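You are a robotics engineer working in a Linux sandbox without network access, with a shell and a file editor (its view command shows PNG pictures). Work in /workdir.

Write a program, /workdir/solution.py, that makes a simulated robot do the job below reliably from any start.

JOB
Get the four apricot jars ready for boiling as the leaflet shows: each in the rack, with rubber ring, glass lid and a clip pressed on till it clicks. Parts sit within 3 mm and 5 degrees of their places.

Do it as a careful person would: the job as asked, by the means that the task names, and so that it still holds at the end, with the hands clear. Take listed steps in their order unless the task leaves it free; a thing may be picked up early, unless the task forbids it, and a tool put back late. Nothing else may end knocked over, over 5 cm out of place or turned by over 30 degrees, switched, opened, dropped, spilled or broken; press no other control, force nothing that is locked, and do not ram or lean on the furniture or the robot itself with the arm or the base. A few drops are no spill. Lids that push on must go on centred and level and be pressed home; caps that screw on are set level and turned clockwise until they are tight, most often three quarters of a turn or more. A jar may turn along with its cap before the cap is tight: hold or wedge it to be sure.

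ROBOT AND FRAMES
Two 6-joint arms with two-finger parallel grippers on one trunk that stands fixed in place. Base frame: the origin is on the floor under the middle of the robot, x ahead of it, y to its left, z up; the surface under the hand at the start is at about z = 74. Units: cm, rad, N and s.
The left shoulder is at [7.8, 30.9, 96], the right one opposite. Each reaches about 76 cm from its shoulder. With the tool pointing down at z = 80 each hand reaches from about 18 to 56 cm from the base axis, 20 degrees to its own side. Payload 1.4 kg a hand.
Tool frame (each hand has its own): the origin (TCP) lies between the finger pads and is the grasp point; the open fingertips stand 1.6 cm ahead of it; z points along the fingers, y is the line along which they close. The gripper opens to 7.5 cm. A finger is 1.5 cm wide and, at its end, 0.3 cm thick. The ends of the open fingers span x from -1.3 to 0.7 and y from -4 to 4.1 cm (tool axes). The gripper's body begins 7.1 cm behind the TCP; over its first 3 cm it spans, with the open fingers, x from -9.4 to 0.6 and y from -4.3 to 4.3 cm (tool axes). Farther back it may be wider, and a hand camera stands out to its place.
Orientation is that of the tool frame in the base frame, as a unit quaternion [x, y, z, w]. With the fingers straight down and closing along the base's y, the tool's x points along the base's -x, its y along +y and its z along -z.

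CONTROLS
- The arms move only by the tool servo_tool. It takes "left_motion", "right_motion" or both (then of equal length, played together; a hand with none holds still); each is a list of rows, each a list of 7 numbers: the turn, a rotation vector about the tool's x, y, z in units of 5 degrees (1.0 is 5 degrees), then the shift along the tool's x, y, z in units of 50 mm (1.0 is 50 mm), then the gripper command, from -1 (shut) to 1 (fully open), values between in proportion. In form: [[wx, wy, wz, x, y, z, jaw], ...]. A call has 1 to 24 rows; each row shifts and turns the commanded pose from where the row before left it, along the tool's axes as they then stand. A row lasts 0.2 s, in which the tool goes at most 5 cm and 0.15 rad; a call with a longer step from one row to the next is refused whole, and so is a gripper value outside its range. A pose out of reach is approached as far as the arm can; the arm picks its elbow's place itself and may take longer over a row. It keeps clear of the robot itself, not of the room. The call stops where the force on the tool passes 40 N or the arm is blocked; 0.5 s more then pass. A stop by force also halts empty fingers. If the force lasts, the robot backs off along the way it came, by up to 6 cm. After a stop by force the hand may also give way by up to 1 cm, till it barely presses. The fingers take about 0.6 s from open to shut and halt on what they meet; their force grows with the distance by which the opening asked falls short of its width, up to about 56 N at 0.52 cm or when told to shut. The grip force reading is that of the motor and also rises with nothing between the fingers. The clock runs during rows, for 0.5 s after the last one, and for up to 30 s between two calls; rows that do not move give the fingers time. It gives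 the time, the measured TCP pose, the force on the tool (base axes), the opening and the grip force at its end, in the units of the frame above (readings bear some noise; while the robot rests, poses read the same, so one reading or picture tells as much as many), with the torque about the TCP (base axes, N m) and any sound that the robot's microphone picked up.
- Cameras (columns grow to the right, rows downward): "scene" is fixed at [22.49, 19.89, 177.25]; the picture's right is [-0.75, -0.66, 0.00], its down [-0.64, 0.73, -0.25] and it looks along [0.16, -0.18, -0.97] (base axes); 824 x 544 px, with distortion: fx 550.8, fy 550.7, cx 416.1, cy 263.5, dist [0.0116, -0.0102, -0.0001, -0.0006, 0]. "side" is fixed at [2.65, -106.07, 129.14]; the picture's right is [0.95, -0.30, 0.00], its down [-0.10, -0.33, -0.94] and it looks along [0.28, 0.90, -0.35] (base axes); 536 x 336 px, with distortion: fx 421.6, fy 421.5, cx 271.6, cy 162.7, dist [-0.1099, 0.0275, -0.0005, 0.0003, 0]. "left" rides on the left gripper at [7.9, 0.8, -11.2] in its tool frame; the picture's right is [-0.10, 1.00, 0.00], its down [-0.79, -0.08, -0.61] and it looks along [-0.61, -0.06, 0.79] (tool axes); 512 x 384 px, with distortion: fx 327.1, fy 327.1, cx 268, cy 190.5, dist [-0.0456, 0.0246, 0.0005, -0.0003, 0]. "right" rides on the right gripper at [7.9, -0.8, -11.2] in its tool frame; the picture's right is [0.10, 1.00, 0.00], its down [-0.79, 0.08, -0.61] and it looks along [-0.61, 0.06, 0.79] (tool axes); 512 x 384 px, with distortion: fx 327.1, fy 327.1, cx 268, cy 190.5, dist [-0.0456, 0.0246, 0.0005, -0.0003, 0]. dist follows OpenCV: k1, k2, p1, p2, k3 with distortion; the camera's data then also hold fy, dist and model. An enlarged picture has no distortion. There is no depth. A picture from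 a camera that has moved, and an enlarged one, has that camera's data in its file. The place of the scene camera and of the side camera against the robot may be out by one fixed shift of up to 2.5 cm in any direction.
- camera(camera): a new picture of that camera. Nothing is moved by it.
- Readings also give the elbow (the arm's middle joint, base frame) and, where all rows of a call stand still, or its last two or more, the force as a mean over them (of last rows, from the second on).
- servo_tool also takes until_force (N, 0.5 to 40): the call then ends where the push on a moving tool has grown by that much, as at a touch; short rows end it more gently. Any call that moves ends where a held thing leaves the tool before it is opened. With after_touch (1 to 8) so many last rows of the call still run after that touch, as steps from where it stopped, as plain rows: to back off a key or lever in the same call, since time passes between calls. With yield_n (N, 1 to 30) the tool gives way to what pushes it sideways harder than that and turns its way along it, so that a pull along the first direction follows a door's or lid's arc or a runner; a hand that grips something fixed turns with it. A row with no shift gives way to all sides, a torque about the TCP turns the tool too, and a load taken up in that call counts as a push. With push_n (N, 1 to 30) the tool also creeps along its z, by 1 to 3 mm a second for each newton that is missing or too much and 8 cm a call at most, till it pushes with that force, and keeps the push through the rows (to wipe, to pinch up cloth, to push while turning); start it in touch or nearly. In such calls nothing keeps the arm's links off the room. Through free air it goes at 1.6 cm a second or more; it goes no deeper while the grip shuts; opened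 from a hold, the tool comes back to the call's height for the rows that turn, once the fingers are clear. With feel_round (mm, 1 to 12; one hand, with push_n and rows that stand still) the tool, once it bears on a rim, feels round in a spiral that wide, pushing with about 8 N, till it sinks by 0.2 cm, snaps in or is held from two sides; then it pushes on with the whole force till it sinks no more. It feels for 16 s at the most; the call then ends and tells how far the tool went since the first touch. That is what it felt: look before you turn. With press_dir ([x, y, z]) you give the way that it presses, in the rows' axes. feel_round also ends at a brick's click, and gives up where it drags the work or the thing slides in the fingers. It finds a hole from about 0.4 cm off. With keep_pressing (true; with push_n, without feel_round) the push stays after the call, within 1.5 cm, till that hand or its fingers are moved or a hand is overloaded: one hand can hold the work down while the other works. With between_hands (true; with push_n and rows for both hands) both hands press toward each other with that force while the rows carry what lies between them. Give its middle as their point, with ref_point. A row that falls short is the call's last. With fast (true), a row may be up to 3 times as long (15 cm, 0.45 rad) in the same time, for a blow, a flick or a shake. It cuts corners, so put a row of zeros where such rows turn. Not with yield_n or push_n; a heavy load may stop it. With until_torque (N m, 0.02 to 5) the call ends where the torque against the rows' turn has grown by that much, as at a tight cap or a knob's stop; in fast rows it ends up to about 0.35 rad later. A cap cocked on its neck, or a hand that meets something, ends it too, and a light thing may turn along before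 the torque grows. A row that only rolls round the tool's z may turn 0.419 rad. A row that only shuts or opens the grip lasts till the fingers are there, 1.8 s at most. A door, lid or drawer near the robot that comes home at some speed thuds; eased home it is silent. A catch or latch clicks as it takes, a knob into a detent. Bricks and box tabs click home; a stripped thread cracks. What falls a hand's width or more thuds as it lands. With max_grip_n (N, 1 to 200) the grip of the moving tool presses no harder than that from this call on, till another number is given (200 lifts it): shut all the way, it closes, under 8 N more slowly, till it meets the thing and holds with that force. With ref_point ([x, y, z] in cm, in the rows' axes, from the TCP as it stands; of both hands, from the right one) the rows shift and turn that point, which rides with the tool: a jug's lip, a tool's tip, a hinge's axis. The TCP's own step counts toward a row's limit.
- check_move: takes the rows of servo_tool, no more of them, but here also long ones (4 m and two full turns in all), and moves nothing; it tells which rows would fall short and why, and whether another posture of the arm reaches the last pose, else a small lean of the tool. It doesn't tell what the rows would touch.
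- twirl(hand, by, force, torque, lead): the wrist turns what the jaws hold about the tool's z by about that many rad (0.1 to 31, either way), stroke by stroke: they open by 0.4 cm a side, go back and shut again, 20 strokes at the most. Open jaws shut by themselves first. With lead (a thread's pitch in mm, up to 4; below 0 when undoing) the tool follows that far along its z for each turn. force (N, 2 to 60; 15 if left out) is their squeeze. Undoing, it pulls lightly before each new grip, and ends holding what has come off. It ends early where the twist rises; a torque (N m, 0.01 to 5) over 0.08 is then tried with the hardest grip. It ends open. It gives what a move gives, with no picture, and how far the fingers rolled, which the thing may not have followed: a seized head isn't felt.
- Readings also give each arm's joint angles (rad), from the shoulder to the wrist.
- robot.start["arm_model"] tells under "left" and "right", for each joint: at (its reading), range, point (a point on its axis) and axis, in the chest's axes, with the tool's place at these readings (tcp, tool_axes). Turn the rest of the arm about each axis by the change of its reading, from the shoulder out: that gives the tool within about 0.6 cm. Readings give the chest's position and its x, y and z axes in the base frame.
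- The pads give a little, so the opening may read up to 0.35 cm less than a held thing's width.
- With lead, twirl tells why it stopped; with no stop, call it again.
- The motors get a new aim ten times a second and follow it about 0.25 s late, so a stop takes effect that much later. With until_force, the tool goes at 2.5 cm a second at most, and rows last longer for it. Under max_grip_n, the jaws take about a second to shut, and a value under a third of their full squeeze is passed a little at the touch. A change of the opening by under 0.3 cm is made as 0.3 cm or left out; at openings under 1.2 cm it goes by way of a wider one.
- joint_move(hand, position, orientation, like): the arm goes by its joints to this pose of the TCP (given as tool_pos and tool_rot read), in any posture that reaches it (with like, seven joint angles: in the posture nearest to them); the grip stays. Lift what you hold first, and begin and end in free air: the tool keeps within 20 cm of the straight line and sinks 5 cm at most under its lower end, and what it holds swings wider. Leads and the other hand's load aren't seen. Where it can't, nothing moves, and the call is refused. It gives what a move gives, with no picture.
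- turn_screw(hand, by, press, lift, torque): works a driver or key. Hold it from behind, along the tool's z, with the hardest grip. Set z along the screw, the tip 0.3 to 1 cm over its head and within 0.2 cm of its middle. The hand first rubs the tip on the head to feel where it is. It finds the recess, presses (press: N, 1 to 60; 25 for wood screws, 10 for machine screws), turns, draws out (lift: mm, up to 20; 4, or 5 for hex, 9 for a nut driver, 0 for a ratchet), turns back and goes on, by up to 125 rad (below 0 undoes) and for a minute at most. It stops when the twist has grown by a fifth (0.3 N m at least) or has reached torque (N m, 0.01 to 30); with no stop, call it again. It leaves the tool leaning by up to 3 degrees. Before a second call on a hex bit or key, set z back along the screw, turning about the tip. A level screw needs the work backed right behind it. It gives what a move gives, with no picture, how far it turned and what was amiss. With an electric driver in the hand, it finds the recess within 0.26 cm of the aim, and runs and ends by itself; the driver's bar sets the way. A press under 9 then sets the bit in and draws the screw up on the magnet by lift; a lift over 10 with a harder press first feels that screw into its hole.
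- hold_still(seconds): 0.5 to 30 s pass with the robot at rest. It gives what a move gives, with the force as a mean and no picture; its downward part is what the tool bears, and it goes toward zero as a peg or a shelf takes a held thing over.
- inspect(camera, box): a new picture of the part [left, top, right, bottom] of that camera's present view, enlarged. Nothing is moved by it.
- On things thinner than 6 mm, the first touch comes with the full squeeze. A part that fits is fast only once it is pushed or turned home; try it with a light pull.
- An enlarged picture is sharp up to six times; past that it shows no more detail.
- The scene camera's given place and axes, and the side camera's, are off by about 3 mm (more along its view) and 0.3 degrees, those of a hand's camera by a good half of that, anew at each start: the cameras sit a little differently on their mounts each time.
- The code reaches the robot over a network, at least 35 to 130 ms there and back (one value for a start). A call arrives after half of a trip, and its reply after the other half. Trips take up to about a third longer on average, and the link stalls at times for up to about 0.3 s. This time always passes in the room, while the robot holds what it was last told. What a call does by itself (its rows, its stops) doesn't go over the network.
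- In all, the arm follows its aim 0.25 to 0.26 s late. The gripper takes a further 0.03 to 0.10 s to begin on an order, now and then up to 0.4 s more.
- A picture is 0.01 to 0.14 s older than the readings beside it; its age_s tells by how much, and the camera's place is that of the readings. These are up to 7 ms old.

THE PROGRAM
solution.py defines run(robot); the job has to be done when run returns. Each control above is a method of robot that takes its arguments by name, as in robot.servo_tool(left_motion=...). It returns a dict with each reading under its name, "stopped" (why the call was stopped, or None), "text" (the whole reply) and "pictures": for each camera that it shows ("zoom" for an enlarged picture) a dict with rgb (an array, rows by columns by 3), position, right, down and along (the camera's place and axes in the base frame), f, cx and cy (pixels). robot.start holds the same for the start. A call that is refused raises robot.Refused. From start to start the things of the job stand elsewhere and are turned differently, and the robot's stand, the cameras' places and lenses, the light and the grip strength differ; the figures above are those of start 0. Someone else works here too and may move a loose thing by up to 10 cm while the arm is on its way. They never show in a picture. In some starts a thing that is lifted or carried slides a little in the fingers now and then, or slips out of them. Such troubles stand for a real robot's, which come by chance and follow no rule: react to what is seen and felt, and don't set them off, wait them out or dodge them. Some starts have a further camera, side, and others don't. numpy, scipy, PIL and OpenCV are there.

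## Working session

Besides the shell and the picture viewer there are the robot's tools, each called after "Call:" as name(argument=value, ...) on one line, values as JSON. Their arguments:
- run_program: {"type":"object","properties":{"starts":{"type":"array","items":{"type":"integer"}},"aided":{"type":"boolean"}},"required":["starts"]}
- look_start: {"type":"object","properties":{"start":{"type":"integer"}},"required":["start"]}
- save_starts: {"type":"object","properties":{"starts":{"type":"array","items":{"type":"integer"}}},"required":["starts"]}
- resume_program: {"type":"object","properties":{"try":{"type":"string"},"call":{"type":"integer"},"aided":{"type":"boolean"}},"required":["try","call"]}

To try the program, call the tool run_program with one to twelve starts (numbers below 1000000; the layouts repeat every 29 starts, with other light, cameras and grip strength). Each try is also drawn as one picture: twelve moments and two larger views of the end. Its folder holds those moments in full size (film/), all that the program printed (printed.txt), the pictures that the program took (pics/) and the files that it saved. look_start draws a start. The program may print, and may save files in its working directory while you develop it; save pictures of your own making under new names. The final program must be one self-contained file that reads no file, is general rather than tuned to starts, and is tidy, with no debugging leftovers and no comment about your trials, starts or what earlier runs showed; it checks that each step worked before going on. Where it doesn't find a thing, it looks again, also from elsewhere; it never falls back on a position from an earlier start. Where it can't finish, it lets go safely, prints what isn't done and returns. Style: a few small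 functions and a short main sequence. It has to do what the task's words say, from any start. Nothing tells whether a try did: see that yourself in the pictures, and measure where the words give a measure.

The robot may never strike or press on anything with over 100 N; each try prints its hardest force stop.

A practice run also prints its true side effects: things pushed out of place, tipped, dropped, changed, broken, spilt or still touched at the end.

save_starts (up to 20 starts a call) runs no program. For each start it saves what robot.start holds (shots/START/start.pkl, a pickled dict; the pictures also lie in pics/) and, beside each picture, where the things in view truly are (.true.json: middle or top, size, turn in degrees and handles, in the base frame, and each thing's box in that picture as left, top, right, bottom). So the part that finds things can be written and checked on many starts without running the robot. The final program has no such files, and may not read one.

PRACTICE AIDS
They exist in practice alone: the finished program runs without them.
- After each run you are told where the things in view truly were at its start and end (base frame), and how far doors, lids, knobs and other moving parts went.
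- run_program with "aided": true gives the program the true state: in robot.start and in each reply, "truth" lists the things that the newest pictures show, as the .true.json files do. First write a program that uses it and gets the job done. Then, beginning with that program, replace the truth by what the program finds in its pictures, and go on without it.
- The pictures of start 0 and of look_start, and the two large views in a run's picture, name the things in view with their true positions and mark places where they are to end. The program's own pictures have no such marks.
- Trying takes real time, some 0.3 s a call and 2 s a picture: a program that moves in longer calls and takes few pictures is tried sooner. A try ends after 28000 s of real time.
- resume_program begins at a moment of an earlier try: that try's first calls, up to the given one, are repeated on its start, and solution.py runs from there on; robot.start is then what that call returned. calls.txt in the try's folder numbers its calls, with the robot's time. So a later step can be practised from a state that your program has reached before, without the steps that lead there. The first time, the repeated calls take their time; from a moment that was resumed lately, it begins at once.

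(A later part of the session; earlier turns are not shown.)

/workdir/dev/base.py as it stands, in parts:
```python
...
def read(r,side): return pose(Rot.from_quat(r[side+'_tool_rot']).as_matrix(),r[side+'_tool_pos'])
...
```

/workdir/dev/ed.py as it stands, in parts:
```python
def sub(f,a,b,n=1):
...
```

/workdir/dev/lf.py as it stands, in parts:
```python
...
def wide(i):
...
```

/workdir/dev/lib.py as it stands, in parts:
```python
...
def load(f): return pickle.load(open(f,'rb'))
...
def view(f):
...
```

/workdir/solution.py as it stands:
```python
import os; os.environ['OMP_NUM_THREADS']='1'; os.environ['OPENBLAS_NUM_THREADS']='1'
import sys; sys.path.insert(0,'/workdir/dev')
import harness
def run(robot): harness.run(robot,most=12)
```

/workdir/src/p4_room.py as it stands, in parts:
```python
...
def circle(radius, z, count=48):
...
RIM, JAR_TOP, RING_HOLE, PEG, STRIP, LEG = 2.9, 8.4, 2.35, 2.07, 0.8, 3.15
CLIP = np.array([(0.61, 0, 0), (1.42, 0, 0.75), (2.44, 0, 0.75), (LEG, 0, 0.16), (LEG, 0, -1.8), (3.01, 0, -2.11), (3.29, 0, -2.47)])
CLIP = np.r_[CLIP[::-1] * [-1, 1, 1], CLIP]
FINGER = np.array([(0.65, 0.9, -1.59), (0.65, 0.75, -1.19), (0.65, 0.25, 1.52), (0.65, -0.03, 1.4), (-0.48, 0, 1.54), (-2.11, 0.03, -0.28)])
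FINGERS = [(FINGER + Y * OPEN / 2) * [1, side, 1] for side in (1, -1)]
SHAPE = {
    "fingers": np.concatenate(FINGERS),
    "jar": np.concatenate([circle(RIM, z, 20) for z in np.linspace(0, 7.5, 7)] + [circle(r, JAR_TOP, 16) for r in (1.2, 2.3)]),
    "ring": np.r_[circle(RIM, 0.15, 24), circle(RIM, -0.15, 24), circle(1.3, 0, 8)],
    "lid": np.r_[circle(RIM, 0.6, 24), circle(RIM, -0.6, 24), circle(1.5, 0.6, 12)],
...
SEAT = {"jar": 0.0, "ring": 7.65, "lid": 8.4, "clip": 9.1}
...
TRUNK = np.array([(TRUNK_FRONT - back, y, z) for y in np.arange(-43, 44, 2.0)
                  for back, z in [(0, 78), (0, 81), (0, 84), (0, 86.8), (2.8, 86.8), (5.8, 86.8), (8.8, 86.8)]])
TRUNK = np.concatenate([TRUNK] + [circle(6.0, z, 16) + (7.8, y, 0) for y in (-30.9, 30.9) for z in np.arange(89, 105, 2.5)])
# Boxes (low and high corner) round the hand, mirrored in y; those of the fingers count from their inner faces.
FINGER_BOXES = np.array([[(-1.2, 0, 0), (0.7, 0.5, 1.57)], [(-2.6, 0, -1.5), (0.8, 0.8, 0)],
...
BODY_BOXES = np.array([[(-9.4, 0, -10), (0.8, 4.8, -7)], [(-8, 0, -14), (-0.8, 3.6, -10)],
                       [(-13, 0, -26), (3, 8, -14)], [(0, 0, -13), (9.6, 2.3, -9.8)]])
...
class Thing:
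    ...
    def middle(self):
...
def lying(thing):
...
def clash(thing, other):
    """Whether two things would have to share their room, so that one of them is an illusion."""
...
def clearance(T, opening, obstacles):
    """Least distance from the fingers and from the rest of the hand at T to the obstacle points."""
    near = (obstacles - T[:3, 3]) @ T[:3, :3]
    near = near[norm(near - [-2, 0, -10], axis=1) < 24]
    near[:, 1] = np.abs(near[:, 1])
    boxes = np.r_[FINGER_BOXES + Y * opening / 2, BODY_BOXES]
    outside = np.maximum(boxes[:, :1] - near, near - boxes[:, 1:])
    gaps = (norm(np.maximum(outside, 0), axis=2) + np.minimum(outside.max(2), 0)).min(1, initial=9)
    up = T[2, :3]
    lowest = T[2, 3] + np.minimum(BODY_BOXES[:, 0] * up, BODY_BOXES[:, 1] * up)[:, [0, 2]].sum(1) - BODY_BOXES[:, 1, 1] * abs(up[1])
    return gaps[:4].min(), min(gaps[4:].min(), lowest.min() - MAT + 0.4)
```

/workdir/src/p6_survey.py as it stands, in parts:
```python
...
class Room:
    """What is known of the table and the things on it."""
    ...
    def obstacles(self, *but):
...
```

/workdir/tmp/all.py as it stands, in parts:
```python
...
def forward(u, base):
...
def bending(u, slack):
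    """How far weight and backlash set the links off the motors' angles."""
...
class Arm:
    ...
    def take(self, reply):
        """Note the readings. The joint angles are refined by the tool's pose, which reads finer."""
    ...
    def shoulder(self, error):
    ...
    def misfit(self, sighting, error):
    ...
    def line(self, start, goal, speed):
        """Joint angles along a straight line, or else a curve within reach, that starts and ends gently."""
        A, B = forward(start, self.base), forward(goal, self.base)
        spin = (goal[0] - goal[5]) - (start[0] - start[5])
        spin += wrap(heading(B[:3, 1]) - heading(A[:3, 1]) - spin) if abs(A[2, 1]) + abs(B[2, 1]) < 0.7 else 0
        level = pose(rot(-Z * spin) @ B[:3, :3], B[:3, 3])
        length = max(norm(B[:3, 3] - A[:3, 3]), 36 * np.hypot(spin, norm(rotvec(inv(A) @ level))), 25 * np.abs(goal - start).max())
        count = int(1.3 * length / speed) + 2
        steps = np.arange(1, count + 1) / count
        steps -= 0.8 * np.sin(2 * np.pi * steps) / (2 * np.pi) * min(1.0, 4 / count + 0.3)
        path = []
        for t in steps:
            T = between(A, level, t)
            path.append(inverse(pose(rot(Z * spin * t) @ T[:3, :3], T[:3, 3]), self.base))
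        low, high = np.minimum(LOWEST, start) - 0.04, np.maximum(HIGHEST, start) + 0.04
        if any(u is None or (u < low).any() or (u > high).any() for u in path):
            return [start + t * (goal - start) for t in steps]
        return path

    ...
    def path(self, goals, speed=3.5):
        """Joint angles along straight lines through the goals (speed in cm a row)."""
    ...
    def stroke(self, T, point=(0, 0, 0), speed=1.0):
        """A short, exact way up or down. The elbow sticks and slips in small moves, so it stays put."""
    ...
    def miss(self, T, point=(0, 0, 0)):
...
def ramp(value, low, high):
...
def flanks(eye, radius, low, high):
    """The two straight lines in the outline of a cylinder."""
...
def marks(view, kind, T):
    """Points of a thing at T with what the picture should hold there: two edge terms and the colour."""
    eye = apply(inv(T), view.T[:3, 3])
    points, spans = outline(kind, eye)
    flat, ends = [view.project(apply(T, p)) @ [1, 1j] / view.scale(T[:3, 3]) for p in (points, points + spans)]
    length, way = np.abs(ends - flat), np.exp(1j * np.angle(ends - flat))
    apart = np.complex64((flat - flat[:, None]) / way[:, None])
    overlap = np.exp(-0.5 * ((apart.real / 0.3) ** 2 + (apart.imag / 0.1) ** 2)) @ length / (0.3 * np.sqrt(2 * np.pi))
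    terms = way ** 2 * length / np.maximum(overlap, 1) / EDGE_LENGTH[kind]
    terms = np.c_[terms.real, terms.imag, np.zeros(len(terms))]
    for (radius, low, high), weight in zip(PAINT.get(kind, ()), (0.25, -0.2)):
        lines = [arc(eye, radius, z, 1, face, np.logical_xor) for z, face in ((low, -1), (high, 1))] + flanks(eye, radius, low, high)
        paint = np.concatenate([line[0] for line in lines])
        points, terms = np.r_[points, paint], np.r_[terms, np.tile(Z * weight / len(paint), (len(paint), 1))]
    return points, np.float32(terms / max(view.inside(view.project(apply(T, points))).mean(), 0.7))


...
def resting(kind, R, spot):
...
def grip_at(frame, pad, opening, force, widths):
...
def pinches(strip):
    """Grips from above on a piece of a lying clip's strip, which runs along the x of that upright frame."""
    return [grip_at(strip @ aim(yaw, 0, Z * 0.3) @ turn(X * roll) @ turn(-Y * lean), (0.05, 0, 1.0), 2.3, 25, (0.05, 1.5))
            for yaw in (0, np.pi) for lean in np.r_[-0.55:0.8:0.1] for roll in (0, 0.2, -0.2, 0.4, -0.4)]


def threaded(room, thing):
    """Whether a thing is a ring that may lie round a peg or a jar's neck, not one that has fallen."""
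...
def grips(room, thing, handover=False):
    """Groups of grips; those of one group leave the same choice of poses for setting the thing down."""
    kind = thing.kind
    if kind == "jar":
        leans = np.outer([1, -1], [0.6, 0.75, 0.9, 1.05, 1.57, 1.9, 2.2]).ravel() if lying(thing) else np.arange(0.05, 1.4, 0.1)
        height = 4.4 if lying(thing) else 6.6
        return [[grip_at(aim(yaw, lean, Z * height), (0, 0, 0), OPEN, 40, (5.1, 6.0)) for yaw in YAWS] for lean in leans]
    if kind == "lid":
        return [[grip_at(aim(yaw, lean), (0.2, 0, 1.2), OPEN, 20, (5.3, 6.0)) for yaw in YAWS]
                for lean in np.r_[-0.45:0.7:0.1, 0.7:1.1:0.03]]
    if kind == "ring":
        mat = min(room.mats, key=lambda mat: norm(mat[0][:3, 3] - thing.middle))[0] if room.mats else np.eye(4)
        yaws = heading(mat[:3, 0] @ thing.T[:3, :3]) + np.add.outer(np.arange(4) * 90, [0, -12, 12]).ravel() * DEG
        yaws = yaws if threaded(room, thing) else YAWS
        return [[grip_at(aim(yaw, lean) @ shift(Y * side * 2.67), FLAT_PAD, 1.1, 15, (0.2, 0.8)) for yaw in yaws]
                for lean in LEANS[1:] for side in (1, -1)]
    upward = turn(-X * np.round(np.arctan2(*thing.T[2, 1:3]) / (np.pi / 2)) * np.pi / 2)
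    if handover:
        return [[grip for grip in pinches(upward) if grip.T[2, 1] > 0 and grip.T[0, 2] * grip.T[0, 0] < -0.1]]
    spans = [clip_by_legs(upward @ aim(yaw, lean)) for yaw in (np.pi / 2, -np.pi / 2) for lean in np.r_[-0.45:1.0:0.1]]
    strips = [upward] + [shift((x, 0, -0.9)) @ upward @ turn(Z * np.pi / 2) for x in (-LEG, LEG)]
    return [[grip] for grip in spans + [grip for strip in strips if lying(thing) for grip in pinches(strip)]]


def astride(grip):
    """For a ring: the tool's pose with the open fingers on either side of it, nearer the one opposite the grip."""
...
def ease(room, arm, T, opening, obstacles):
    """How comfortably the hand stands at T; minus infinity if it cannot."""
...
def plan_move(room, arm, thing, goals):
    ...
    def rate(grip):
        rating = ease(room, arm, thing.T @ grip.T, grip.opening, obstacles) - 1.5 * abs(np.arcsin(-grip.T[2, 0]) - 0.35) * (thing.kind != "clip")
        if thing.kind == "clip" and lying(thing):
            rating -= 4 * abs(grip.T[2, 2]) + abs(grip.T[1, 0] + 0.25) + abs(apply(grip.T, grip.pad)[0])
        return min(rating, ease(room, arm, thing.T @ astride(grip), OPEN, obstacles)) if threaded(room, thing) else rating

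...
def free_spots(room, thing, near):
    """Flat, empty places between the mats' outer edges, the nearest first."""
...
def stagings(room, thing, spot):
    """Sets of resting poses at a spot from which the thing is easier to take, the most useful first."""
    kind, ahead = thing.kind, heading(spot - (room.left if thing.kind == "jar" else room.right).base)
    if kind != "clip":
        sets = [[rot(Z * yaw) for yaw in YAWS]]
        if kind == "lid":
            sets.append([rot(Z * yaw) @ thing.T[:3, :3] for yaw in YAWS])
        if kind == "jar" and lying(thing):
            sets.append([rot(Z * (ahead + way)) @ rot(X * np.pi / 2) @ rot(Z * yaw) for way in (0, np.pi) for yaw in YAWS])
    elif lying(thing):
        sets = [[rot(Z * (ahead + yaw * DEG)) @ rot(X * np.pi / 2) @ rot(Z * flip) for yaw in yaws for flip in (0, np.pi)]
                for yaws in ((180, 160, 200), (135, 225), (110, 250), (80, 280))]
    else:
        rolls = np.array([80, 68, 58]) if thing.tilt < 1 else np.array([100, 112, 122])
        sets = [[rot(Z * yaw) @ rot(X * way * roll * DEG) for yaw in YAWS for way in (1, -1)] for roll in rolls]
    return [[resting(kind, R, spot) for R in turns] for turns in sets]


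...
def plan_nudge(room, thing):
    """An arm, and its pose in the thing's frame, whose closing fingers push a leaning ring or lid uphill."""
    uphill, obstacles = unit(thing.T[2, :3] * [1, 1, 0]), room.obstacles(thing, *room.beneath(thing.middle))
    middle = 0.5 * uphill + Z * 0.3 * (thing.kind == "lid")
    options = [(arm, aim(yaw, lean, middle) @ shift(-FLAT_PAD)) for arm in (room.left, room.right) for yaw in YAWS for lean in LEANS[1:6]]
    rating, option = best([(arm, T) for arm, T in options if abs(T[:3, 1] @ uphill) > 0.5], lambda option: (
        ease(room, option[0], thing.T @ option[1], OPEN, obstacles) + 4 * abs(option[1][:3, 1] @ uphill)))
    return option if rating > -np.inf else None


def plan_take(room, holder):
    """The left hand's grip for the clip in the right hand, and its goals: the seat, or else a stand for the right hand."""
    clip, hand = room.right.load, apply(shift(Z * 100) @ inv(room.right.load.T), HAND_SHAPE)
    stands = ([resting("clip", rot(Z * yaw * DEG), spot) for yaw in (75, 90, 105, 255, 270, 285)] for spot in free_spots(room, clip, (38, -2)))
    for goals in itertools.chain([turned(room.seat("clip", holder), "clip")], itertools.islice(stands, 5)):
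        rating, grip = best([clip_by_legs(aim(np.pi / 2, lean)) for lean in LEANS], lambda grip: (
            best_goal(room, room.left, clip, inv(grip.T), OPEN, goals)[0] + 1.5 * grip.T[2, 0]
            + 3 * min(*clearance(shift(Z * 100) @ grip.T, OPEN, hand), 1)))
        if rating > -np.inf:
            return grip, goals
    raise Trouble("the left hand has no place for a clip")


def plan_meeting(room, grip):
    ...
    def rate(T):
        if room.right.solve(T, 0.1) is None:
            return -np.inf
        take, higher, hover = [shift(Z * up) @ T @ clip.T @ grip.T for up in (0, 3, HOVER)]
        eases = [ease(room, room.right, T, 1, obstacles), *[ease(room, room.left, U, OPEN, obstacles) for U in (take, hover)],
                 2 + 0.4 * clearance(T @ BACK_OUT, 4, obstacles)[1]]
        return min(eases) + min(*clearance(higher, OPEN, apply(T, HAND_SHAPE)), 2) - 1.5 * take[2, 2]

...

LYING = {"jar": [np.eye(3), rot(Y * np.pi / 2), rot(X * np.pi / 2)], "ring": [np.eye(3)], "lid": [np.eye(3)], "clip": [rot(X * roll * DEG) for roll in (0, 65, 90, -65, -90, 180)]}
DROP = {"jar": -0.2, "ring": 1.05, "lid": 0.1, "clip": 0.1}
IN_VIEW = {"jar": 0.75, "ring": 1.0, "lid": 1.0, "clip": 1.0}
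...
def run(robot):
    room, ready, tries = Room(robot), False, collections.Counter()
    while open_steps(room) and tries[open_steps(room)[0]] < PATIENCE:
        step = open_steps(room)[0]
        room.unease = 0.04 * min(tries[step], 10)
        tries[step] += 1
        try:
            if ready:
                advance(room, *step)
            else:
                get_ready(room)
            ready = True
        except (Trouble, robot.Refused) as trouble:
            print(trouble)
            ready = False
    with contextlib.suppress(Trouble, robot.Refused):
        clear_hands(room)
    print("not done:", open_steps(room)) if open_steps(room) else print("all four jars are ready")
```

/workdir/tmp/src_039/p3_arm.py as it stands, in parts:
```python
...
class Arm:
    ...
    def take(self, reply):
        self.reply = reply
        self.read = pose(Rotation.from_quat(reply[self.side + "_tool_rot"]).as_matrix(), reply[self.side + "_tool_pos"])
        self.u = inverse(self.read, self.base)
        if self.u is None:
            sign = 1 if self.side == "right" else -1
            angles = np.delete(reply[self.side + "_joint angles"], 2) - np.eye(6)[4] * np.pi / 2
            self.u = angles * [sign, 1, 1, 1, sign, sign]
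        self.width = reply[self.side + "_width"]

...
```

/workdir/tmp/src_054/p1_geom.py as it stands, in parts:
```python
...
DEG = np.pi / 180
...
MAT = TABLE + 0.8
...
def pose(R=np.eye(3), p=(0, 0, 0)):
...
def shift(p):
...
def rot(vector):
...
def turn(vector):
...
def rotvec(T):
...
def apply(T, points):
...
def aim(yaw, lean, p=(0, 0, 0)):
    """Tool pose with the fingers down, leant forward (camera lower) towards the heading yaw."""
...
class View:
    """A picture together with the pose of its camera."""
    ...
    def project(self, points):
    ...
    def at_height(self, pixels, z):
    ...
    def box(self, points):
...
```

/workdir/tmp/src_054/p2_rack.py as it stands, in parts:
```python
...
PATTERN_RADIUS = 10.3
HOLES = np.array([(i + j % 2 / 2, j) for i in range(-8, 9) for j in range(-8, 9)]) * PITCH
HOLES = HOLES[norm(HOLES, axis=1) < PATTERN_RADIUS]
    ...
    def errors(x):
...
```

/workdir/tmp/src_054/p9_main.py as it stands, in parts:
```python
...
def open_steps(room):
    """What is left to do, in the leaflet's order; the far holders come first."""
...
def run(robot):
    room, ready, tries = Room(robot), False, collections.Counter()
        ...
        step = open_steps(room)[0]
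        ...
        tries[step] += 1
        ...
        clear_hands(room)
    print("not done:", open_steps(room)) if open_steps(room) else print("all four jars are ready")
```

```bash
cd /workdir; rm -rf tmp/src_055; cp -r src tmp/src_055; cat > tmp/e.py <<'E'
import glob
def L(p,n,text):
    f=glob.glob('/workdir/src/%s_*.py'%p)[0]; edits.setdefault(f,{})[n]=text
edits={}
L('p1',71,'''    slopes = np.array([now - errors(nudge) for nudge in np.eye(count) * 1e-4]).T / 1e-4
    return np.linalg.lstsq(slopes, now, rcond=None)[0]''')
L('p2',63,'''    knots = knots + max(HOLES, key=lambda hole: (norm(knots + hole, axis=1) < PATTERN_RADIUS).sum()
                        - trust * norm(hole - offset))''')
L('p2',106,'''            holes, pixels = match
            fit = least_squares(lambda x: (view.project(apply(pose(rot(Z * x[3]), x[:3]), holes)) - pixels).ravel(),''')
L('p3',83,'''        angles = np.delete(reply[self.side + "_joint angles"], 2)
        self.u = (angles - np.eye(6)[4] * np.pi / 2) * [sign, 1, 1, 1, sign, sign]''')
L('p3',87,'''        """Weigh the pose's noisy reading against the expected joint angles, unless the two are far apart."""''')
L('p3',99,'''        links = forward(u + error[:6] + bending(u, slack), 0)
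        return self.shoulder(error) @ links @ pose(rot(error[12:15]), error[15:])''')
L('p3',120,'''        """Refit the arm's errors to one more sighting of its camera's true pose; False if that is far off the rest."""''')
L('p3',125,'''        self.error = least_squares(lambda x: np.r_[x / ERROR_SIZE, np.ravel([self.misfit(s, x) for s in self.sightings])],''')
L('p3',134,'''        zoom = self.robot.inspect(camera=self.side, box=self.wide.box(points))["pictures"]["zoom"]
        return View(zoom, self.wide.T, self.white)''')
L('p3',151,'''        length = max(norm(B[:3, 3] - A[:3, 3]), 36 * np.hypot(spin, norm(rotvec(inv(A) @ level))),
                     25 * np.abs(goal - start).max())''')
L('p3',294,'''                position, quaternion = self.command[:3, 3], Rotation.from_matrix(self.command[:3, :3]).as_quat()''')
L('p3',295,'''                self.take(self.robot.joint_move(hand=self.side, position=position.tolist(),
                                                orientation=quaternion.tolist()))''')
L('p4',22,'RIM, JAR_TOP, RING_HOLE, STRIP, LEG = 2.9, 8.4, 2.35, 0.8, 3.15')
L('p4',23,'''CLIP = np.array([(0.61, 0, 0), (1.42, 0, 0.75), (2.44, 0, 0.75), (LEG, 0, 0.16), (LEG, 0, -1.8), (3.01, 0, -2.11),
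                 (3.29, 0, -2.47)])''')
L('p4',25,'''FINGER = np.array([(0.65, 0.9, -1.59), (0.65, 0.75, -1.19), (0.65, 0.25, 1.52), (0.65, -0.03, 1.4), (-0.48, 0, 1.54),
                   (-2.11, 0.03, -0.28)])''')
L('p4',29,'''    "jar": np.concatenate([circle(RIM, z, 20) for z in np.linspace(0, 7.5, 7)]
                          + [circle(radius, JAR_TOP, 16) for radius in (1.2, 2.3)]),''')
L('p4',40,'''TRUNK = np.concatenate([TRUNK] + [circle(6.0, z, 16) + (7.8, y, 0)
                                  for y in (-30.9, 30.9) for z in np.arange(89, 105, 2.5)])''')
L('p4',46,'''HAND_SHAPE = np.concatenate([filled(box, 2.5) * [1, side, 1]''')
L('p4',18,'''
def filled(box, step):
    """Points that fill a box, given by its low and high corner."""
    lines = [np.linspace(low, high, int((high - low) / step) + 2) for low, high in box.T]
    return np.array(list(itertools.product(*lines)))

''')
L('p4',94,'''    lowest = T[2, 3] + np.minimum(BODY_BOXES[:, 0] * up, BODY_BOXES[:, 1] * up)[:, [0, 2]].sum(1)
    lowest -= BODY_BOXES[:, 1, 1] * abs(up[1])''')
L('p5',39,'''        return (ramp(g - (r + b) / 2, 0.04, 0.09) * ramp(g - r, 0.0, 0.08)
                * ramp(g - b, -0.09, -0.02) * ramp(g - b, 0.45, 0.3))''')
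L('p5',53,'''    ground = cv2.GaussianBlur(cv2.erode(strength, np.ones((7, 7))), (0, 0), 2)
    crest = np.maximum(strength - ground - 0.5 * np.sqrt(floor), 0)''')
L('p5',89,'''        lines = [arc(eye, radius, z, 1, face, np.logical_xor) for z, face in ((low, -1), (high, 1))]
        lines += flanks(eye, radius, low, high)''')
L('p5',104,'''        around = cv2.blur(both[..., :2], (int(3 * blur + 6) * 2 + 1,) * 2)
        both[..., :2] = (both[..., :2] - 0.7 * around) * (1 + blur / 4)''')
L('p5',169,'''        cells = np.round((view.project(apply(T, points)) - view.project(centre)) / step).astype(int)
        cells = np.clip(cells, -size, size) + size''')
L('p5',174,'''        slid = view.at_height(view.project(middle) + (np.array(place) - free) * step, middle[2])[0]
        found.append((score, shift(slid - middle) @ T))''')
L('p5',176,'''    rough = [fit(view, kind, T, spread, blurs=(0.12, 0.07)) for _, T in found[:keep]]
    rough.sort(key=lambda thing: -thing.score)''')
L('p6',185,'''        crowded = any(clash(thing, other) for other in self.things)
        return thing.score > LIKELY[thing.kind] + 0.08 * doubts and not crowded''')
L('p7',30,'''    return [grip_at(strip @ aim(yaw, 0, Z * 0.3) @ turn(X * roll) @ turn(-Y * lean),
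                    (0.05, 0, 1.0), 2.3, 25, (0.05, 1.5))''')
L('p7',44,'''        sideways = np.outer([1, -1], [0.6, 0.75, 0.9, 1.05, 1.57, 1.9, 2.2]).ravel()''')
L('p7',45,'''        leans, height = (sideways, 4.4) if lying(thing) else (np.arange(0.05, 1.4, 0.1), 6.6)''')
L('p7',46,'''        return [[grip_at(aim(yaw, lean, Z * height), (0, 0, 0), OPEN, 40, (5.1, 6.0)) for yaw in YAWS]
                for lean in leans]''')
L('p7',101,'''        rating = ease(room, arm, thing.T @ grip.T, grip.opening, obstacles)
        if thing.kind != "clip":
            rating -= 1.5 * abs(np.arcsin(-grip.T[2, 0]) - 0.35)''')
L('p7',102,'''        elif lying(thing):''')
L('p7',104,'''        if threaded(room, thing):
            rating = min(rating, ease(room, arm, thing.T @ astride(grip), OPEN, obstacles))
        return rating''')
L('p7',135,'''    hull = cv2.convexHull(np.float32(np.concatenate(corners)[:, :2]))
    taken = cKDTree(np.concatenate([room.obstacles(thing)] + room.pegs)[:, :2])''')
L('p7',154,'''            sets.append([rot(Z * (ahead + way)) @ rot(X * np.pi / 2) @ rot(Z * yaw)
                         for way in (0, np.pi) for yaw in YAWS])''')
L('p7',156,'''        sets = [[rot(Z * (ahead + yaw * DEG)) @ rot(X * np.pi / 2) @ rot(Z * flip)
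                 for yaw in yaws for flip in (0, np.pi)]''')
L('p7',193,'''    stray = [thing for thing in things if norm((thing.middle - room.rack[:3, 3])[:2]) < 11.5]''')
L('p7',206,'''    options = [(arm, aim(yaw, lean, middle) @ shift(-FLAT_PAD))
               for arm in (room.left, room.right) for yaw in YAWS for lean in LEANS[1:6]]''')
L('p7',213,'''    """The left hand's grip for the clip in the right hand, and its goals: the seat, or else a place on the table."""''')
L('p7',215,'''    stands = ([resting("clip", rot(Z * yaw * DEG), spot) for yaw in (75, 90, 105, 255, 270, 285)]
              for spot in free_spots(room, clip, (38, -2)))''')
L('p7',233,'''        eases = [ease(room, room.right, T, 1, obstacles),
                 *[ease(room, room.left, U, OPEN, obstacles) for U in (take, hover)],''')
L('p8',7,'''SEARCH_SPOTS = np.array([(24, 26, MAT), (24, -2, MAT), (24, -26, MAT), (45, -25, MAT), (62, -15, MAT), (45, 5, MAT),
                         (62, 25, MAT), (45, 40, MAT)])''')
L('p8',87,'''LYING = {"jar": [np.eye(3), rot(Y * np.pi / 2), rot(X * np.pi / 2)], "ring": [np.eye(3)], "lid": [np.eye(3)],
         "clip": [rot(X * roll * DEG) for roll in (0, 65, 90, -65, -90, 180)]}''')
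L('p8',184,'''    """Come down astride a ring or a lid and close the fingers just to its width, which centres it in the hand."""''')
L('p8',192,'''    """Nudge a ring or a lid that hangs askew on the jar, so that it drops into place; False if none does."""''')
L('p8',358,'''        level = seen and seen.tilt < 5.5 * DEG
        place = apply(seen.T, Z * top) + Z * (SEAT[kind] - SEAT[below.kind] - top) if level else None''')
L('p8',366,'''    """Give the held clip short, straight pushes, each harder than the last, till it is heard to snap on."""''')
L('p8',383,'''        stopped, miss = arm.stroke(goal, point, speed=0.7), arm.miss(goal, point)
        if stopped or miss[2] < -short or norm(miss[:2]) > 0.7:''')
for f,e in edits.items():
    lines=open(f).read().split('\n')
    for n,t in e.items(): print(f[-12:],n,'|',lines[n-1][:60]) if len(lines[n-1])<=120 else 0; lines[n-1]=t
    open(f,'w').write('\n'.join(lines))
f='/workdir/src/p9_main.py'; s=open(f).read()
s=s.replace('''    print("not done:", open_steps(room)) if open_steps(room) else print("all four jars are ready")''','''    left = ["%s in holder %d" % (kind, holder + 1) for kind, holder in open_steps(room)]
    print("Not done: " + ", ".join(left) if left else "All four jars are ready for boiling.")''')
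open(f,'w').write(s)
f='/workdir/src/p1_geom.py'; s=open(f).read()
open(f,'w').write('''"""Get four jars ready for boiling: each into the rack, then its rubber ring, its glass lid and its clip.

The fixed camera finds the rack and the parts. Each arm learns its own errors from the rack's holes, looks
closely before it grips or lets go, and checks the result. When a step fails, the hands are cleared, the
table is surveyed again and the step is retried. Lengths are in cm, poses are 4 x 4 matrices.
"""
'''+s)
E
dev/py tmp/e.py; awk 'length>120 {print FILENAME":"FNR": "$0}' src/p*.py; sed -n 8,30p src/p4_room.py; grep -n "match\[" src/p2_rack.py
```

```text
rc/p3_arm.py 294 |                 self.take(self.robot.joint_move(hand=self.si
c/p4_room.py 22 | RIM, JAR_TOP, RING_HOLE, PEG, STRIP, LEG = 2.9, 8.4, 2.35, 2
c/p4_room.py 18 | 
c/p7_plan.py 45 |         height = 4.4 if lying(thing) else 6.6
c/p7_plan.py 102 |         if thing.kind == "clip" and lying(thing):
src/p3_arm.py:127:         self.error = least_squares(lambda x: np.r_[x / ERROR_SIZE, np.ravel([self.misfit(s, x) for s in self.sightings])],


def polyline(corners, step):
    """Middles and spans of short pieces of a line through the corners."""
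    points, spans = [], []
    for a, b in zip(corners, corners[1:]):
        count = max(1, round(norm(b - a) / step))
        points += [a + (b - a) * (k + 0.5) / count for k in range(count)]
        spans += [(b - a) / count] * count
    return np.array(points), np.array(spans)

def filled(box, step):
    """Points that fill a box, given by its low and high corner."""
    lines = [np.linspace(low, high, int((high - low) / step) + 2) for low, high in box.T]
    return np.array(list(itertools.product(*lines)))



# A jar's origin is at its foot, a ring's and a lid's in the middle, a clip's where it bears on the lid.
# A clip's x runs from leg to leg and its y across the strip.
RIM, JAR_TOP, RING_HOLE, STRIP, LEG = 2.9, 8.4, 2.35, 0.8, 3.15
CLIP = np.array([(0.61, 0, 0), (1.42, 0, 0.75), (2.44, 0, 0.75), (LEG, 0, 0.16), (LEG, 0, -1.8), (3.01, 0, -2.11),
                 (3.29, 0, -2.47)])
106:        if match is not None and len(match[0]) >= 20:
110:            fits.append((fit.cost / len(match[0]), pose(rot(Z * fit.x[3]), fit.x[:3])))
```

```bash
cd /workdir; cat > tmp/e.py <<'E'
from ed import *
sub('p4','np.array(spans)\n\ndef filled','np.array(spans)\n\n\ndef filled')
sub('p4','*lines)))\n\n\n\n#','*lines)))\n\n\n#')
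sub('p2','fit.cost / len(match[0])','fit.cost / len(holes)')
sub('p3','''        self.error = least_squares(lambda x: np.r_[x / ERROR_SIZE, np.ravel([self.misfit(s, x) for s in self.sightings])],
                                   self.error, x_scale=ERROR_SIZE, max_nfev=6).x
''','''
        def errors(error):
            return np.concatenate([error / ERROR_SIZE] + [self.misfit(sighting, error) for sighting in self.sightings])

        self.error = least_squares(errors, self.error, x_scale=ERROR_SIZE, max_nfev=6).x
''')
sub('p9','''    room, ready, tries = Room(robot), False, collections.Counter()
''','''    room, ready, tries = Room(robot), False, collections.Counter()
    setbacks = (Trouble, robot.Refused, ValueError)
''')
sub('p9','except (Trouble, robot.Refused) as trouble','except setbacks as trouble')
sub('p9','contextlib.suppress(Trouble, robot.Refused)','contextlib.suppress(*setbacks)')
E
dev/py tmp/e.py; cat > dev/build.sh <<'E'
#!/bin/bash
cat /workdir/src/p*.py > /workdir/solution.py; cd /workdir; dev/py -c "import solution; print('built', len(solution.HAND_SHAPE))"; wc -l solution.py
E
chmod +x dev/build.sh; dev/build.sh; dev/py dev/dry.py 0 13 | cut -c1-200; (cat tmp/src_055/p*.py; echo 'print(len(HAND_SHAPE), HAND_SHAPE.sum(0))') > tmp/old.py; dev/py tmp/old.py; dev/py -c "import solution as s; print(s.HAND_SHAPE.sum(0))"
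```

```text
built 852
1966 solution.py
-- 0 {'moves': 19, 'calls': 443, 'rows': 1899} 22s 
   poor view true_seat ring 0.70
-- 13 {'moves': 18, 'calls': 437, 'rows': 1843} 21s
852 [ -3160.8       0.   -12466.44]
[-3.16080000e+03 -3.55271368e-15 -1.24664400e+04]
```

Call:
run_program(starts=[1000,1001,1002,1003,1004])

```text
start 1000: the program ran to its end; ended at 1000 s after 670 calls; force stops 0; side effects: none; picture: runs/059_start1000/film.png
truly, at the start (base frame, cm): boiling rack middle [46.7, 19.5, 76.4], turned -89.0 degrees; apricot jar middle [27.9, 40.5, 79.0], turned -97.0 degrees; rubber ring middle [29.1, 50.3, 75.9], turned -97.0 degrees; glass lid middle [25.6, 1.8, 75.2], turned 131.0 degrees; apricot jar middle [35.6, 39.6, 79.0], turned -97.0 degrees; rubber ring middle [36.8, 49.3, 75.9], turned -97.0 degrees; glass lid middle [37.0, 2.0, 75.4], turned -90.0 degrees; apricot jar middle [43.4, 38.6, 79.0], turned -97.0 degrees; rubber ring middle [44.6, 48.4, 75.9], turned -97.0 degrees; glass lid middle [45.1, -3.4, 75.4], turned -89.0 degrees; apricot jar middle [54.3, 38.3, 79.0], turned -9.0 degrees; rubber ring middle [52.3, 47.4, 75.9], turned -97.0 degrees; glass lid middle [52.8, -0.2, 75.4], turned -89.0 degrees; spring clip middle [27.4, -15.5, 75.6], turned -120.0 degrees; spring clip middle [34.8, -16.2, 75.5], turned -122.0 degrees; spring clip middle [47.9, -14.1, 75.6], turned 116.0 degrees
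truly, at the end (base frame, cm): boiling rack middle [46.7, 19.5, 76.4], turned -89.0 degrees; apricot jar middle [41.7, 24.4, 79.1], turned 164.0 degrees; rubber ring middle [41.8, 24.4, 82.5], turned 173.0 degrees; glass lid middle [41.7, 24.5, 83.3], turned 131.0 degrees; apricot jar middle [51.7, 24.4, 79.1], turned -129.0 degrees; rubber ring middle [41.8, 14.3, 82.5], turned -119.0 degrees; glass lid middle [51.8, 14.7, 83.3], turned -74.0 degrees; apricot jar middle [51.7, 14.6, 79.1], turned -119.0 degrees; rubber ring middle [51.7, 24.4, 82.5], turned -115.0 degrees; glass lid middle [51.8, 24.4, 83.3], turned -59.0 degrees; apricot jar middle [41.7, 14.3, 79.1], turned -49.0 degrees; rubber ring middle [51.7, 14.6, 82.5], turned -133.0 degrees; glass lid middle [41.8, 14.4, 83.3], turned -93.0 degrees; spring clip middle [41.7, 24.4, 83.2], turned -90.0 degrees; spring clip middle [51.7, 14.6, 83.2], turned -89.0 degrees; spring clip middle [41.7, 14.3, 83.2], turned -89.0 degrees
All four jars are ready for boiling.

start 1001: the program ran to its end; ended at 1507 s after 1025 calls; force stops 1, the hardest at 40 N; side effects: none; picture: runs/059_start1001/film.png
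truly, at the start (base frame, cm): boiling rack middle [51.8, 5.5, 76.4], turned 1.0 degrees; apricot jar middle [37.2, 24.4, 79.0], turned -93.0 degrees; rubber ring middle [37.7, 34.2, 75.9], turned -93.0 degrees; glass lid middle [37.5, -12.7, 75.4], turned -2.0 degrees; apricot jar middle [45.0, 24.0, 79.0], turned -93.0 degrees; rubber ring middle [45.5, 33.8, 75.9], turned -93.0 degrees; glass lid middle [46.2, -13.6, 75.4], turned 94.0 degrees; apricot jar middle [52.8, 23.6, 79.0], turned -93.0 degrees; rubber ring middle [53.3, 33.3, 75.9], turned -93.0 degrees; glass lid middle [54.4, -15.5, 75.4], turned -90.0 degrees; apricot jar middle [66.1, 22.9, 78.7], turned 37.0 degrees; rubber ring middle [61.1, 32.9, 75.9], turned -93.0 degrees; glass lid middle [67.8, -11.9, 75.0], turned -122.0 degrees; spring clip middle [35.9, -22.9, 75.6], turned -134.0 degrees; spring clip middle [43.8, -28.6, 75.6], turned -53.0 degrees; spring clip middle [51.0, -25.4, 75.6], turned 92.0 degrees
truly, at the end (base frame, cm): boiling rack middle [51.8, 5.5, 76.4], turned 1.0 degrees; apricot jar middle [56.9, 0.6, 79.1], turned -104.0 degrees; rubber ring middle [46.7, 10.3, 82.5], turned -133.0 degrees; glass lid middle [56.6, 10.6, 83.3], turned 33.0 degrees; apricot jar middle [46.9, 0.3, 79.1], turned -138.0 degrees; rubber ring middle [46.9, 0.2, 82.5], turned -135.0 degrees; glass lid middle [56.8, 0.5, 83.3], turned 111.0 degrees; apricot jar middle [56.6, 10.6, 79.1], turned -111.0 degrees; rubber ring middle [56.9, 0.5, 82.5], turned -125.0 degrees; glass lid middle [46.8, 0.2, 83.3], turned -77.0 degrees; apricot jar middle [46.7, 10.3, 79.1], turned 113.0 degrees; rubber ring middle [56.5, 10.7, 82.5], turned -122.0 degrees; glass lid middle [46.7, 10.2, 83.3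], turned -97.0 degrees; spring clip middle [56.9, 0.6, 83.2], turned -178.0 degrees; spring clip middle [46.7, 10.3, 83.2], turned -179.0 degrees; spring clip middle [46.9, 0.3, 83.2], turned -178.0 degrees
the left hand met something on its way down
the seat for a jar is not where it was
a jar is not where it was seen
the seat for a clip is not where it was
the right hand was held up on its way
All four jars are ready for boiling.

start 1002: the program ran to its end; ended at 1265 s after 844 calls; force stops 0; side effects: none; picture: runs/059_start1002/film.png
truly, at the start (base frame, cm): boiling rack middle [43.1, 13.8, 76.4], turned -86.0 degrees; apricot jar middle [28.8, 33.7, 79.0], turned -90.0 degrees; rubber ring middle [28.8, 43.5, 75.9], turned -90.0 degrees; glass lid middle [28.5, -5.8, 75.4], turned -89.0 degrees; apricot jar middle [36.6, 33.7, 79.0], turned -90.0 degrees; rubber ring middle [36.6, 43.5, 75.9], turned -90.0 degrees; glass lid middle [36.3, -5.7, 75.4], turned -89.0 degrees; apricot jar middle [44.4, 33.7, 79.0], turned -90.0 degrees; rubber ring middle [44.4, 43.5, 75.9], turned -90.0 degrees; glass lid middle [43.9, -3.5, 75.4], turned -177.0 degrees; apricot jar middle [52.2, 33.7, 79.0], turned -90.0 degrees; rubber ring middle [52.2, 43.5, 75.9], turned -90.0 degrees; glass lid middle [54.1, -7.5, 75.4], turned -104.0 degrees; spring clip middle [35.2, -24.6, 74.8], turned -179.0 degrees; spring clip middle [45.9, -13.1, 75.6], turned 43.0 degrees; spring clip middle [32.0, -13.4, 75.6], turned 86.0 degrees
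truly, at the end (base frame, cm): boiling rack middle [43.2, 13.9, 76.4], turned -86.0 degrees; apricot jar middle [37.8, 18.6, 79.1], turned 179.0 degrees; rubber ring middle [37.8, 18.7, 82.5], turned 174.0 degrees; glass lid middle [47.8, 19.3, 83.3], turned -25.0 degrees; apricot jar middle [48.5, 9.3, 79.1], turned -134.0 degrees; rubber ring middle [38.5, 8.6, 82.5], turned -140.0 degrees; glass lid middle [48.5, 9.4, 83.3], turned -80.0 degrees; apricot jar middle [38.5, 8.6, 79.1], turned -139.0 degrees; rubber ring middle [47.7, 19.3, 82.5], turned -118.0 degrees; glass lid middle [37.8, 18.7, 83.3], turned -71.0 degrees; apricot jar middle [47.8, 19.3, 79.1], turned -107.0 degrees; rubber ring middle [48.5, 9.4, 82.5], turned -139.0 degrees; glass lid middle [38.6, 8.7, 83.3], turned -137.0 degrees; spring clip middle [48.5, 9.3, 83.2], turned -86.0 degrees; spring clip middle [38.5, 8.6, 83.2], turned -86.0 degrees; spring clip middle [47.8, 19.3, 83.2], turned -86.0 degrees
the right hand met something on its way down
All four jars are ready for boiling.

start 1003: the program ran to its end; ended at 3906 s after 2578 calls; force stops 0; side effects: none; picture: runs/059_start1003/film.png
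truly, at the start (base frame, cm): boiling rack middle [51.7, 4.1, 76.4], turned -90.0 degrees; apricot jar middle [33.8, 23.7, 79.0], turned -90.0 degrees; rubber ring middle [33.8, 33.5, 75.9], turned -90.0 degrees; glass lid middle [33.5, -11.6, 75.4], turned -97.0 degrees; apricot jar middle [41.6, 23.7, 79.0], turned -90.0 degrees; rubber ring middle [41.6, 33.5, 75.9], turned -90.0 degrees; glass lid middle [42.0, -13.6, 75.4], turned -92.0 degrees; apricot jar middle [49.4, 23.7, 79.0], turned -90.0 degrees; rubber ring middle [49.4, 33.5, 75.9], turned -90.0 degrees; glass lid middle [49.4, -15.5, 75.4], turned -90.0 degrees; apricot jar middle [63.9, 25.1, 78.6], turned 40.0 degrees; rubber ring middle [57.2, 33.5, 75.9], turned -90.0 degrees; glass lid middle [58.8, -22.5, 75.4], turned -25.0 degrees; spring clip middle [45.6, -33.4, 75.4], turned 50.0 degrees; spring clip middle [36.6, -34.4, 74.8], turned -143.0 degrees; spring clip middle [59.8, -32.2, 74.8], turned 179.0 degrees
truly, at the end (base frame, cm): boiling rack middle [51.8, 4.0, 76.4], turned -90.0 degrees; apricot jar middle [56.9, 9.1, 79.1], turned -110.0 degrees; rubber ring middle [47.0, 8.9, 82.5], turned -141.0 degrees; glass lid middle [56.8, -0.9, 83.3], turned -70.0 degrees; apricot jar middle [56.8, -0.9, 79.1], turned -108.0 degrees; rubber ring middle [56.8, -1.0, 82.5], turned -128.0 degrees; glass lid middle [56.8, 9.2, 83.3], turned -74.0 degrees; apricot jar middle [46.9, -1.0, 79.1], turned -122.0 degrees; rubber ring middle [56.9, 9.1, 82.5], turned -120.0 degrees; glass lid middle [46.8, -1.0, 83.3], turned -5.0 degrees; apricot jar middle [46.9, 9.0, 79.1], turned -21.0 degrees; rubber ring middle [46.9, -1.0, 82.5], turned -133.0 degrees; glass lid middle [47.2, 8.9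, 83.9], turned 93.0 degrees; spring clip middle [35.9, 0.1, 75.6], turned -91.0 degrees; spring clip middle [56.8, -0.9, 83.2], turned -91.0 degrees; spring clip middle [56.9, 9.1, 83.2], turned -90.0 degrees
the seat for a jar is not where it was
the right hand was held up on its way
a clip did not snap on
the seat for a clip is not where it was
a clip did not snap on
the seat for a clip is not where it was
the left hand met something on its way down
the left hand met something on its way down
a clip did not snap on
the seat for a clip is not where it was
a clip did not snap on
the seat for a clip is not where it was
the left hand met something on its way down
a clip did not snap on
a clip did not snap on
the seat for a clip is not where it was
a clip did not snap on
a clip did not snap on
the seat for a clip is not where it was
Not done: clip in holder 4

start 1004: the program ran to its end; ended at 1191 s after 786 calls; force stops 0; side effects: none; picture: runs/059_start1004/film.png
truly, at the start (base frame, cm): boiling rack middle [43.8, 14.4, 76.4], turned -92.0 degrees; apricot jar middle [27.6, 34.5, 79.0], turned -92.0 degrees; rubber ring middle [28.0, 44.3, 75.9], turned -92.0 degrees; glass lid middle [24.6, -6.1, 75.3], turned 4.0 degrees; apricot jar middle [35.9, 36.0, 79.0], turned -11.0 degrees; rubber ring middle [35.8, 44.1, 75.9], turned -92.0 degrees; glass lid middle [33.9, -2.7, 75.4], turned 97.0 degrees; apricot jar middle [43.2, 34.0, 79.0], turned -92.0 degrees; rubber ring middle [43.6, 43.8, 75.9], turned -92.0 degrees; glass lid middle [44.3, -4.1, 75.4], turned -6.0 degrees; apricot jar middle [54.0, 34.9, 79.0], turned -153.0 degrees; rubber ring middle [51.4, 43.5, 75.9], turned -92.0 degrees; glass lid middle [58.6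, -10.7, 75.0], turned 100.0 degrees; spring clip middle [32.7, -22.0, 75.4], turned 94.0 degrees; spring clip middle [38.5, -18.0, 75.6], turned 155.0 degrees; spring clip middle [60.8, -20.8, 74.8], turned 91.0 degrees
truly, at the end (base frame, cm): boiling rack middle [43.8, 14.4, 76.4], turned -92.0 degrees; apricot jar middle [39.1, 19.4, 79.1], turned 171.0 degrees; rubber ring middle [39.0, 19.5, 82.5], turned 173.0 degrees; glass lid middle [39.0, 19.5, 83.3], turned 129.0 degrees; apricot jar middle [48.9, 19.3, 79.1], turned -49.0 degrees; rubber ring middle [38.7, 9.5, 82.5], turned -120.0 degrees; glass lid middle [48.6, 9.3, 83.3], turned 125.0 degrees; apricot jar middle [48.6, 9.2, 79.1], turned -111.0 degrees; rubber ring middle [48.9, 19.3, 82.5], turned -112.0 degrees; glass lid middle [48.9, 19.3, 83.3], turned 11.0 degrees; apricot jar middle [38.7, 9.5, 79.1], turned 168.0 degrees; rubber ring middle [48.7, 9.2, 82.5], turned -124.0 degrees; glass lid middle [38.7, 9.6, 83.3], turned 118.0 degrees; spring clip middle [48.9, 19.3, 83.2], turned -92.0 degrees; spring clip middle [48.6, 9.2, 83.2], turned -92.0 degrees; spring clip middle [38.7, 9.5, 83.2], turned -92.0 degrees
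a clip is not where it was seen
a clip has slipped in the fingers
the fingers missed a clip
All four jars are ready for boiling.
```

```bash
cd /workdir; R=runs/059_start1003; ls $R; sed -n '1,3p;700,703p' $R/calls.txt | cut -c1-250; grep -c . $R/calls.txt; grep -n -i "snap\|stopped\|thud" $R/calls.txt | head -20 | cut -c1-200; ls $R/pics | wc -l; ls $R/pics | tail -4
```

```text
calls.txt
film
film.png
pics
printed.txt
solution.py
1 0.8 s joint_move
2 3.5 s servo_tool
3 4.3 s joint_move
700 984.8 s servo_tool
701 986.4 s servo_tool
702 987.3 s servo_tool
703 988.5 s servo_tool
2578
918
992_zoom.json
992_zoom.png
997_zoom.json
997_zoom.png
```

View /workdir/runs/059_start1003/film.png

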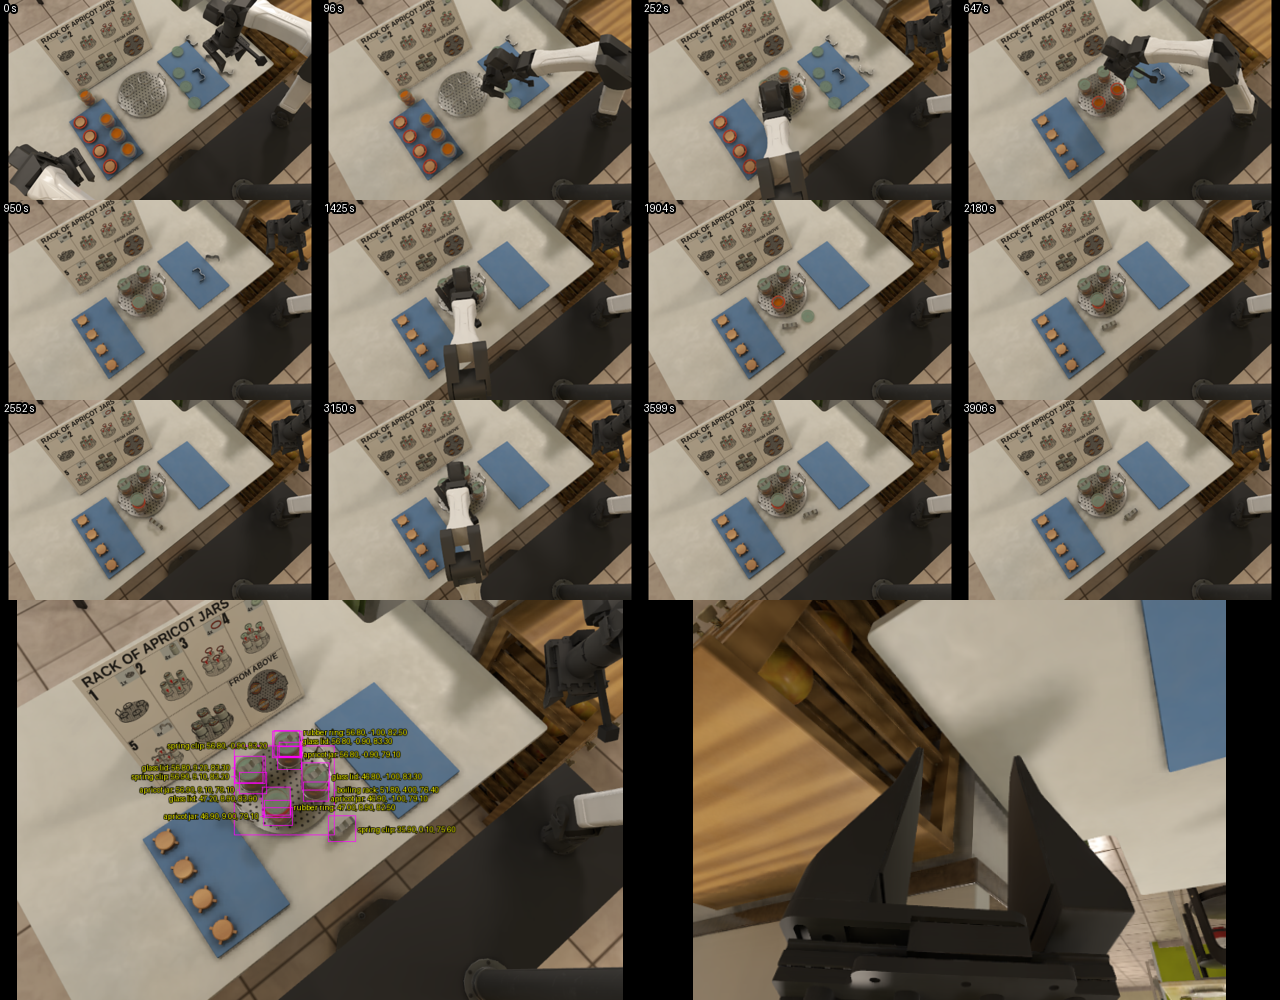

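```bash
cd /workdir; R=runs/059_start1003; cat > tmp/t6.py <<'E'
from lib import *
import re
R='runs/059_start1003'
t={int(l.split()[0]):float(l.split()[1]) for l in open(R+'/calls.txt')}
L=[]
for f in glob.glob(R+'/pics/*_zoom.json'):
    n=int(os.path.basename(f).split('_')[0]); j=json.load(open(f)); p=np.array(j['position']); a=np.array(j['along'])
    if p[2]>130: continue
    hit=p+a*(83.3-p[2])/a[2]
    if norm(hit[:2]-[46.9,9])<5.5: L.append((n,round(norm(hit-p),1)))
L.sort(); print(len(L),[l[0] for l in L]); print([(n,t.get(n)) for n,_ in L[::12]])
E
dev/py tmp/t6.py
```

```text
2 [46, 224]
[(46, 73.4)]
```

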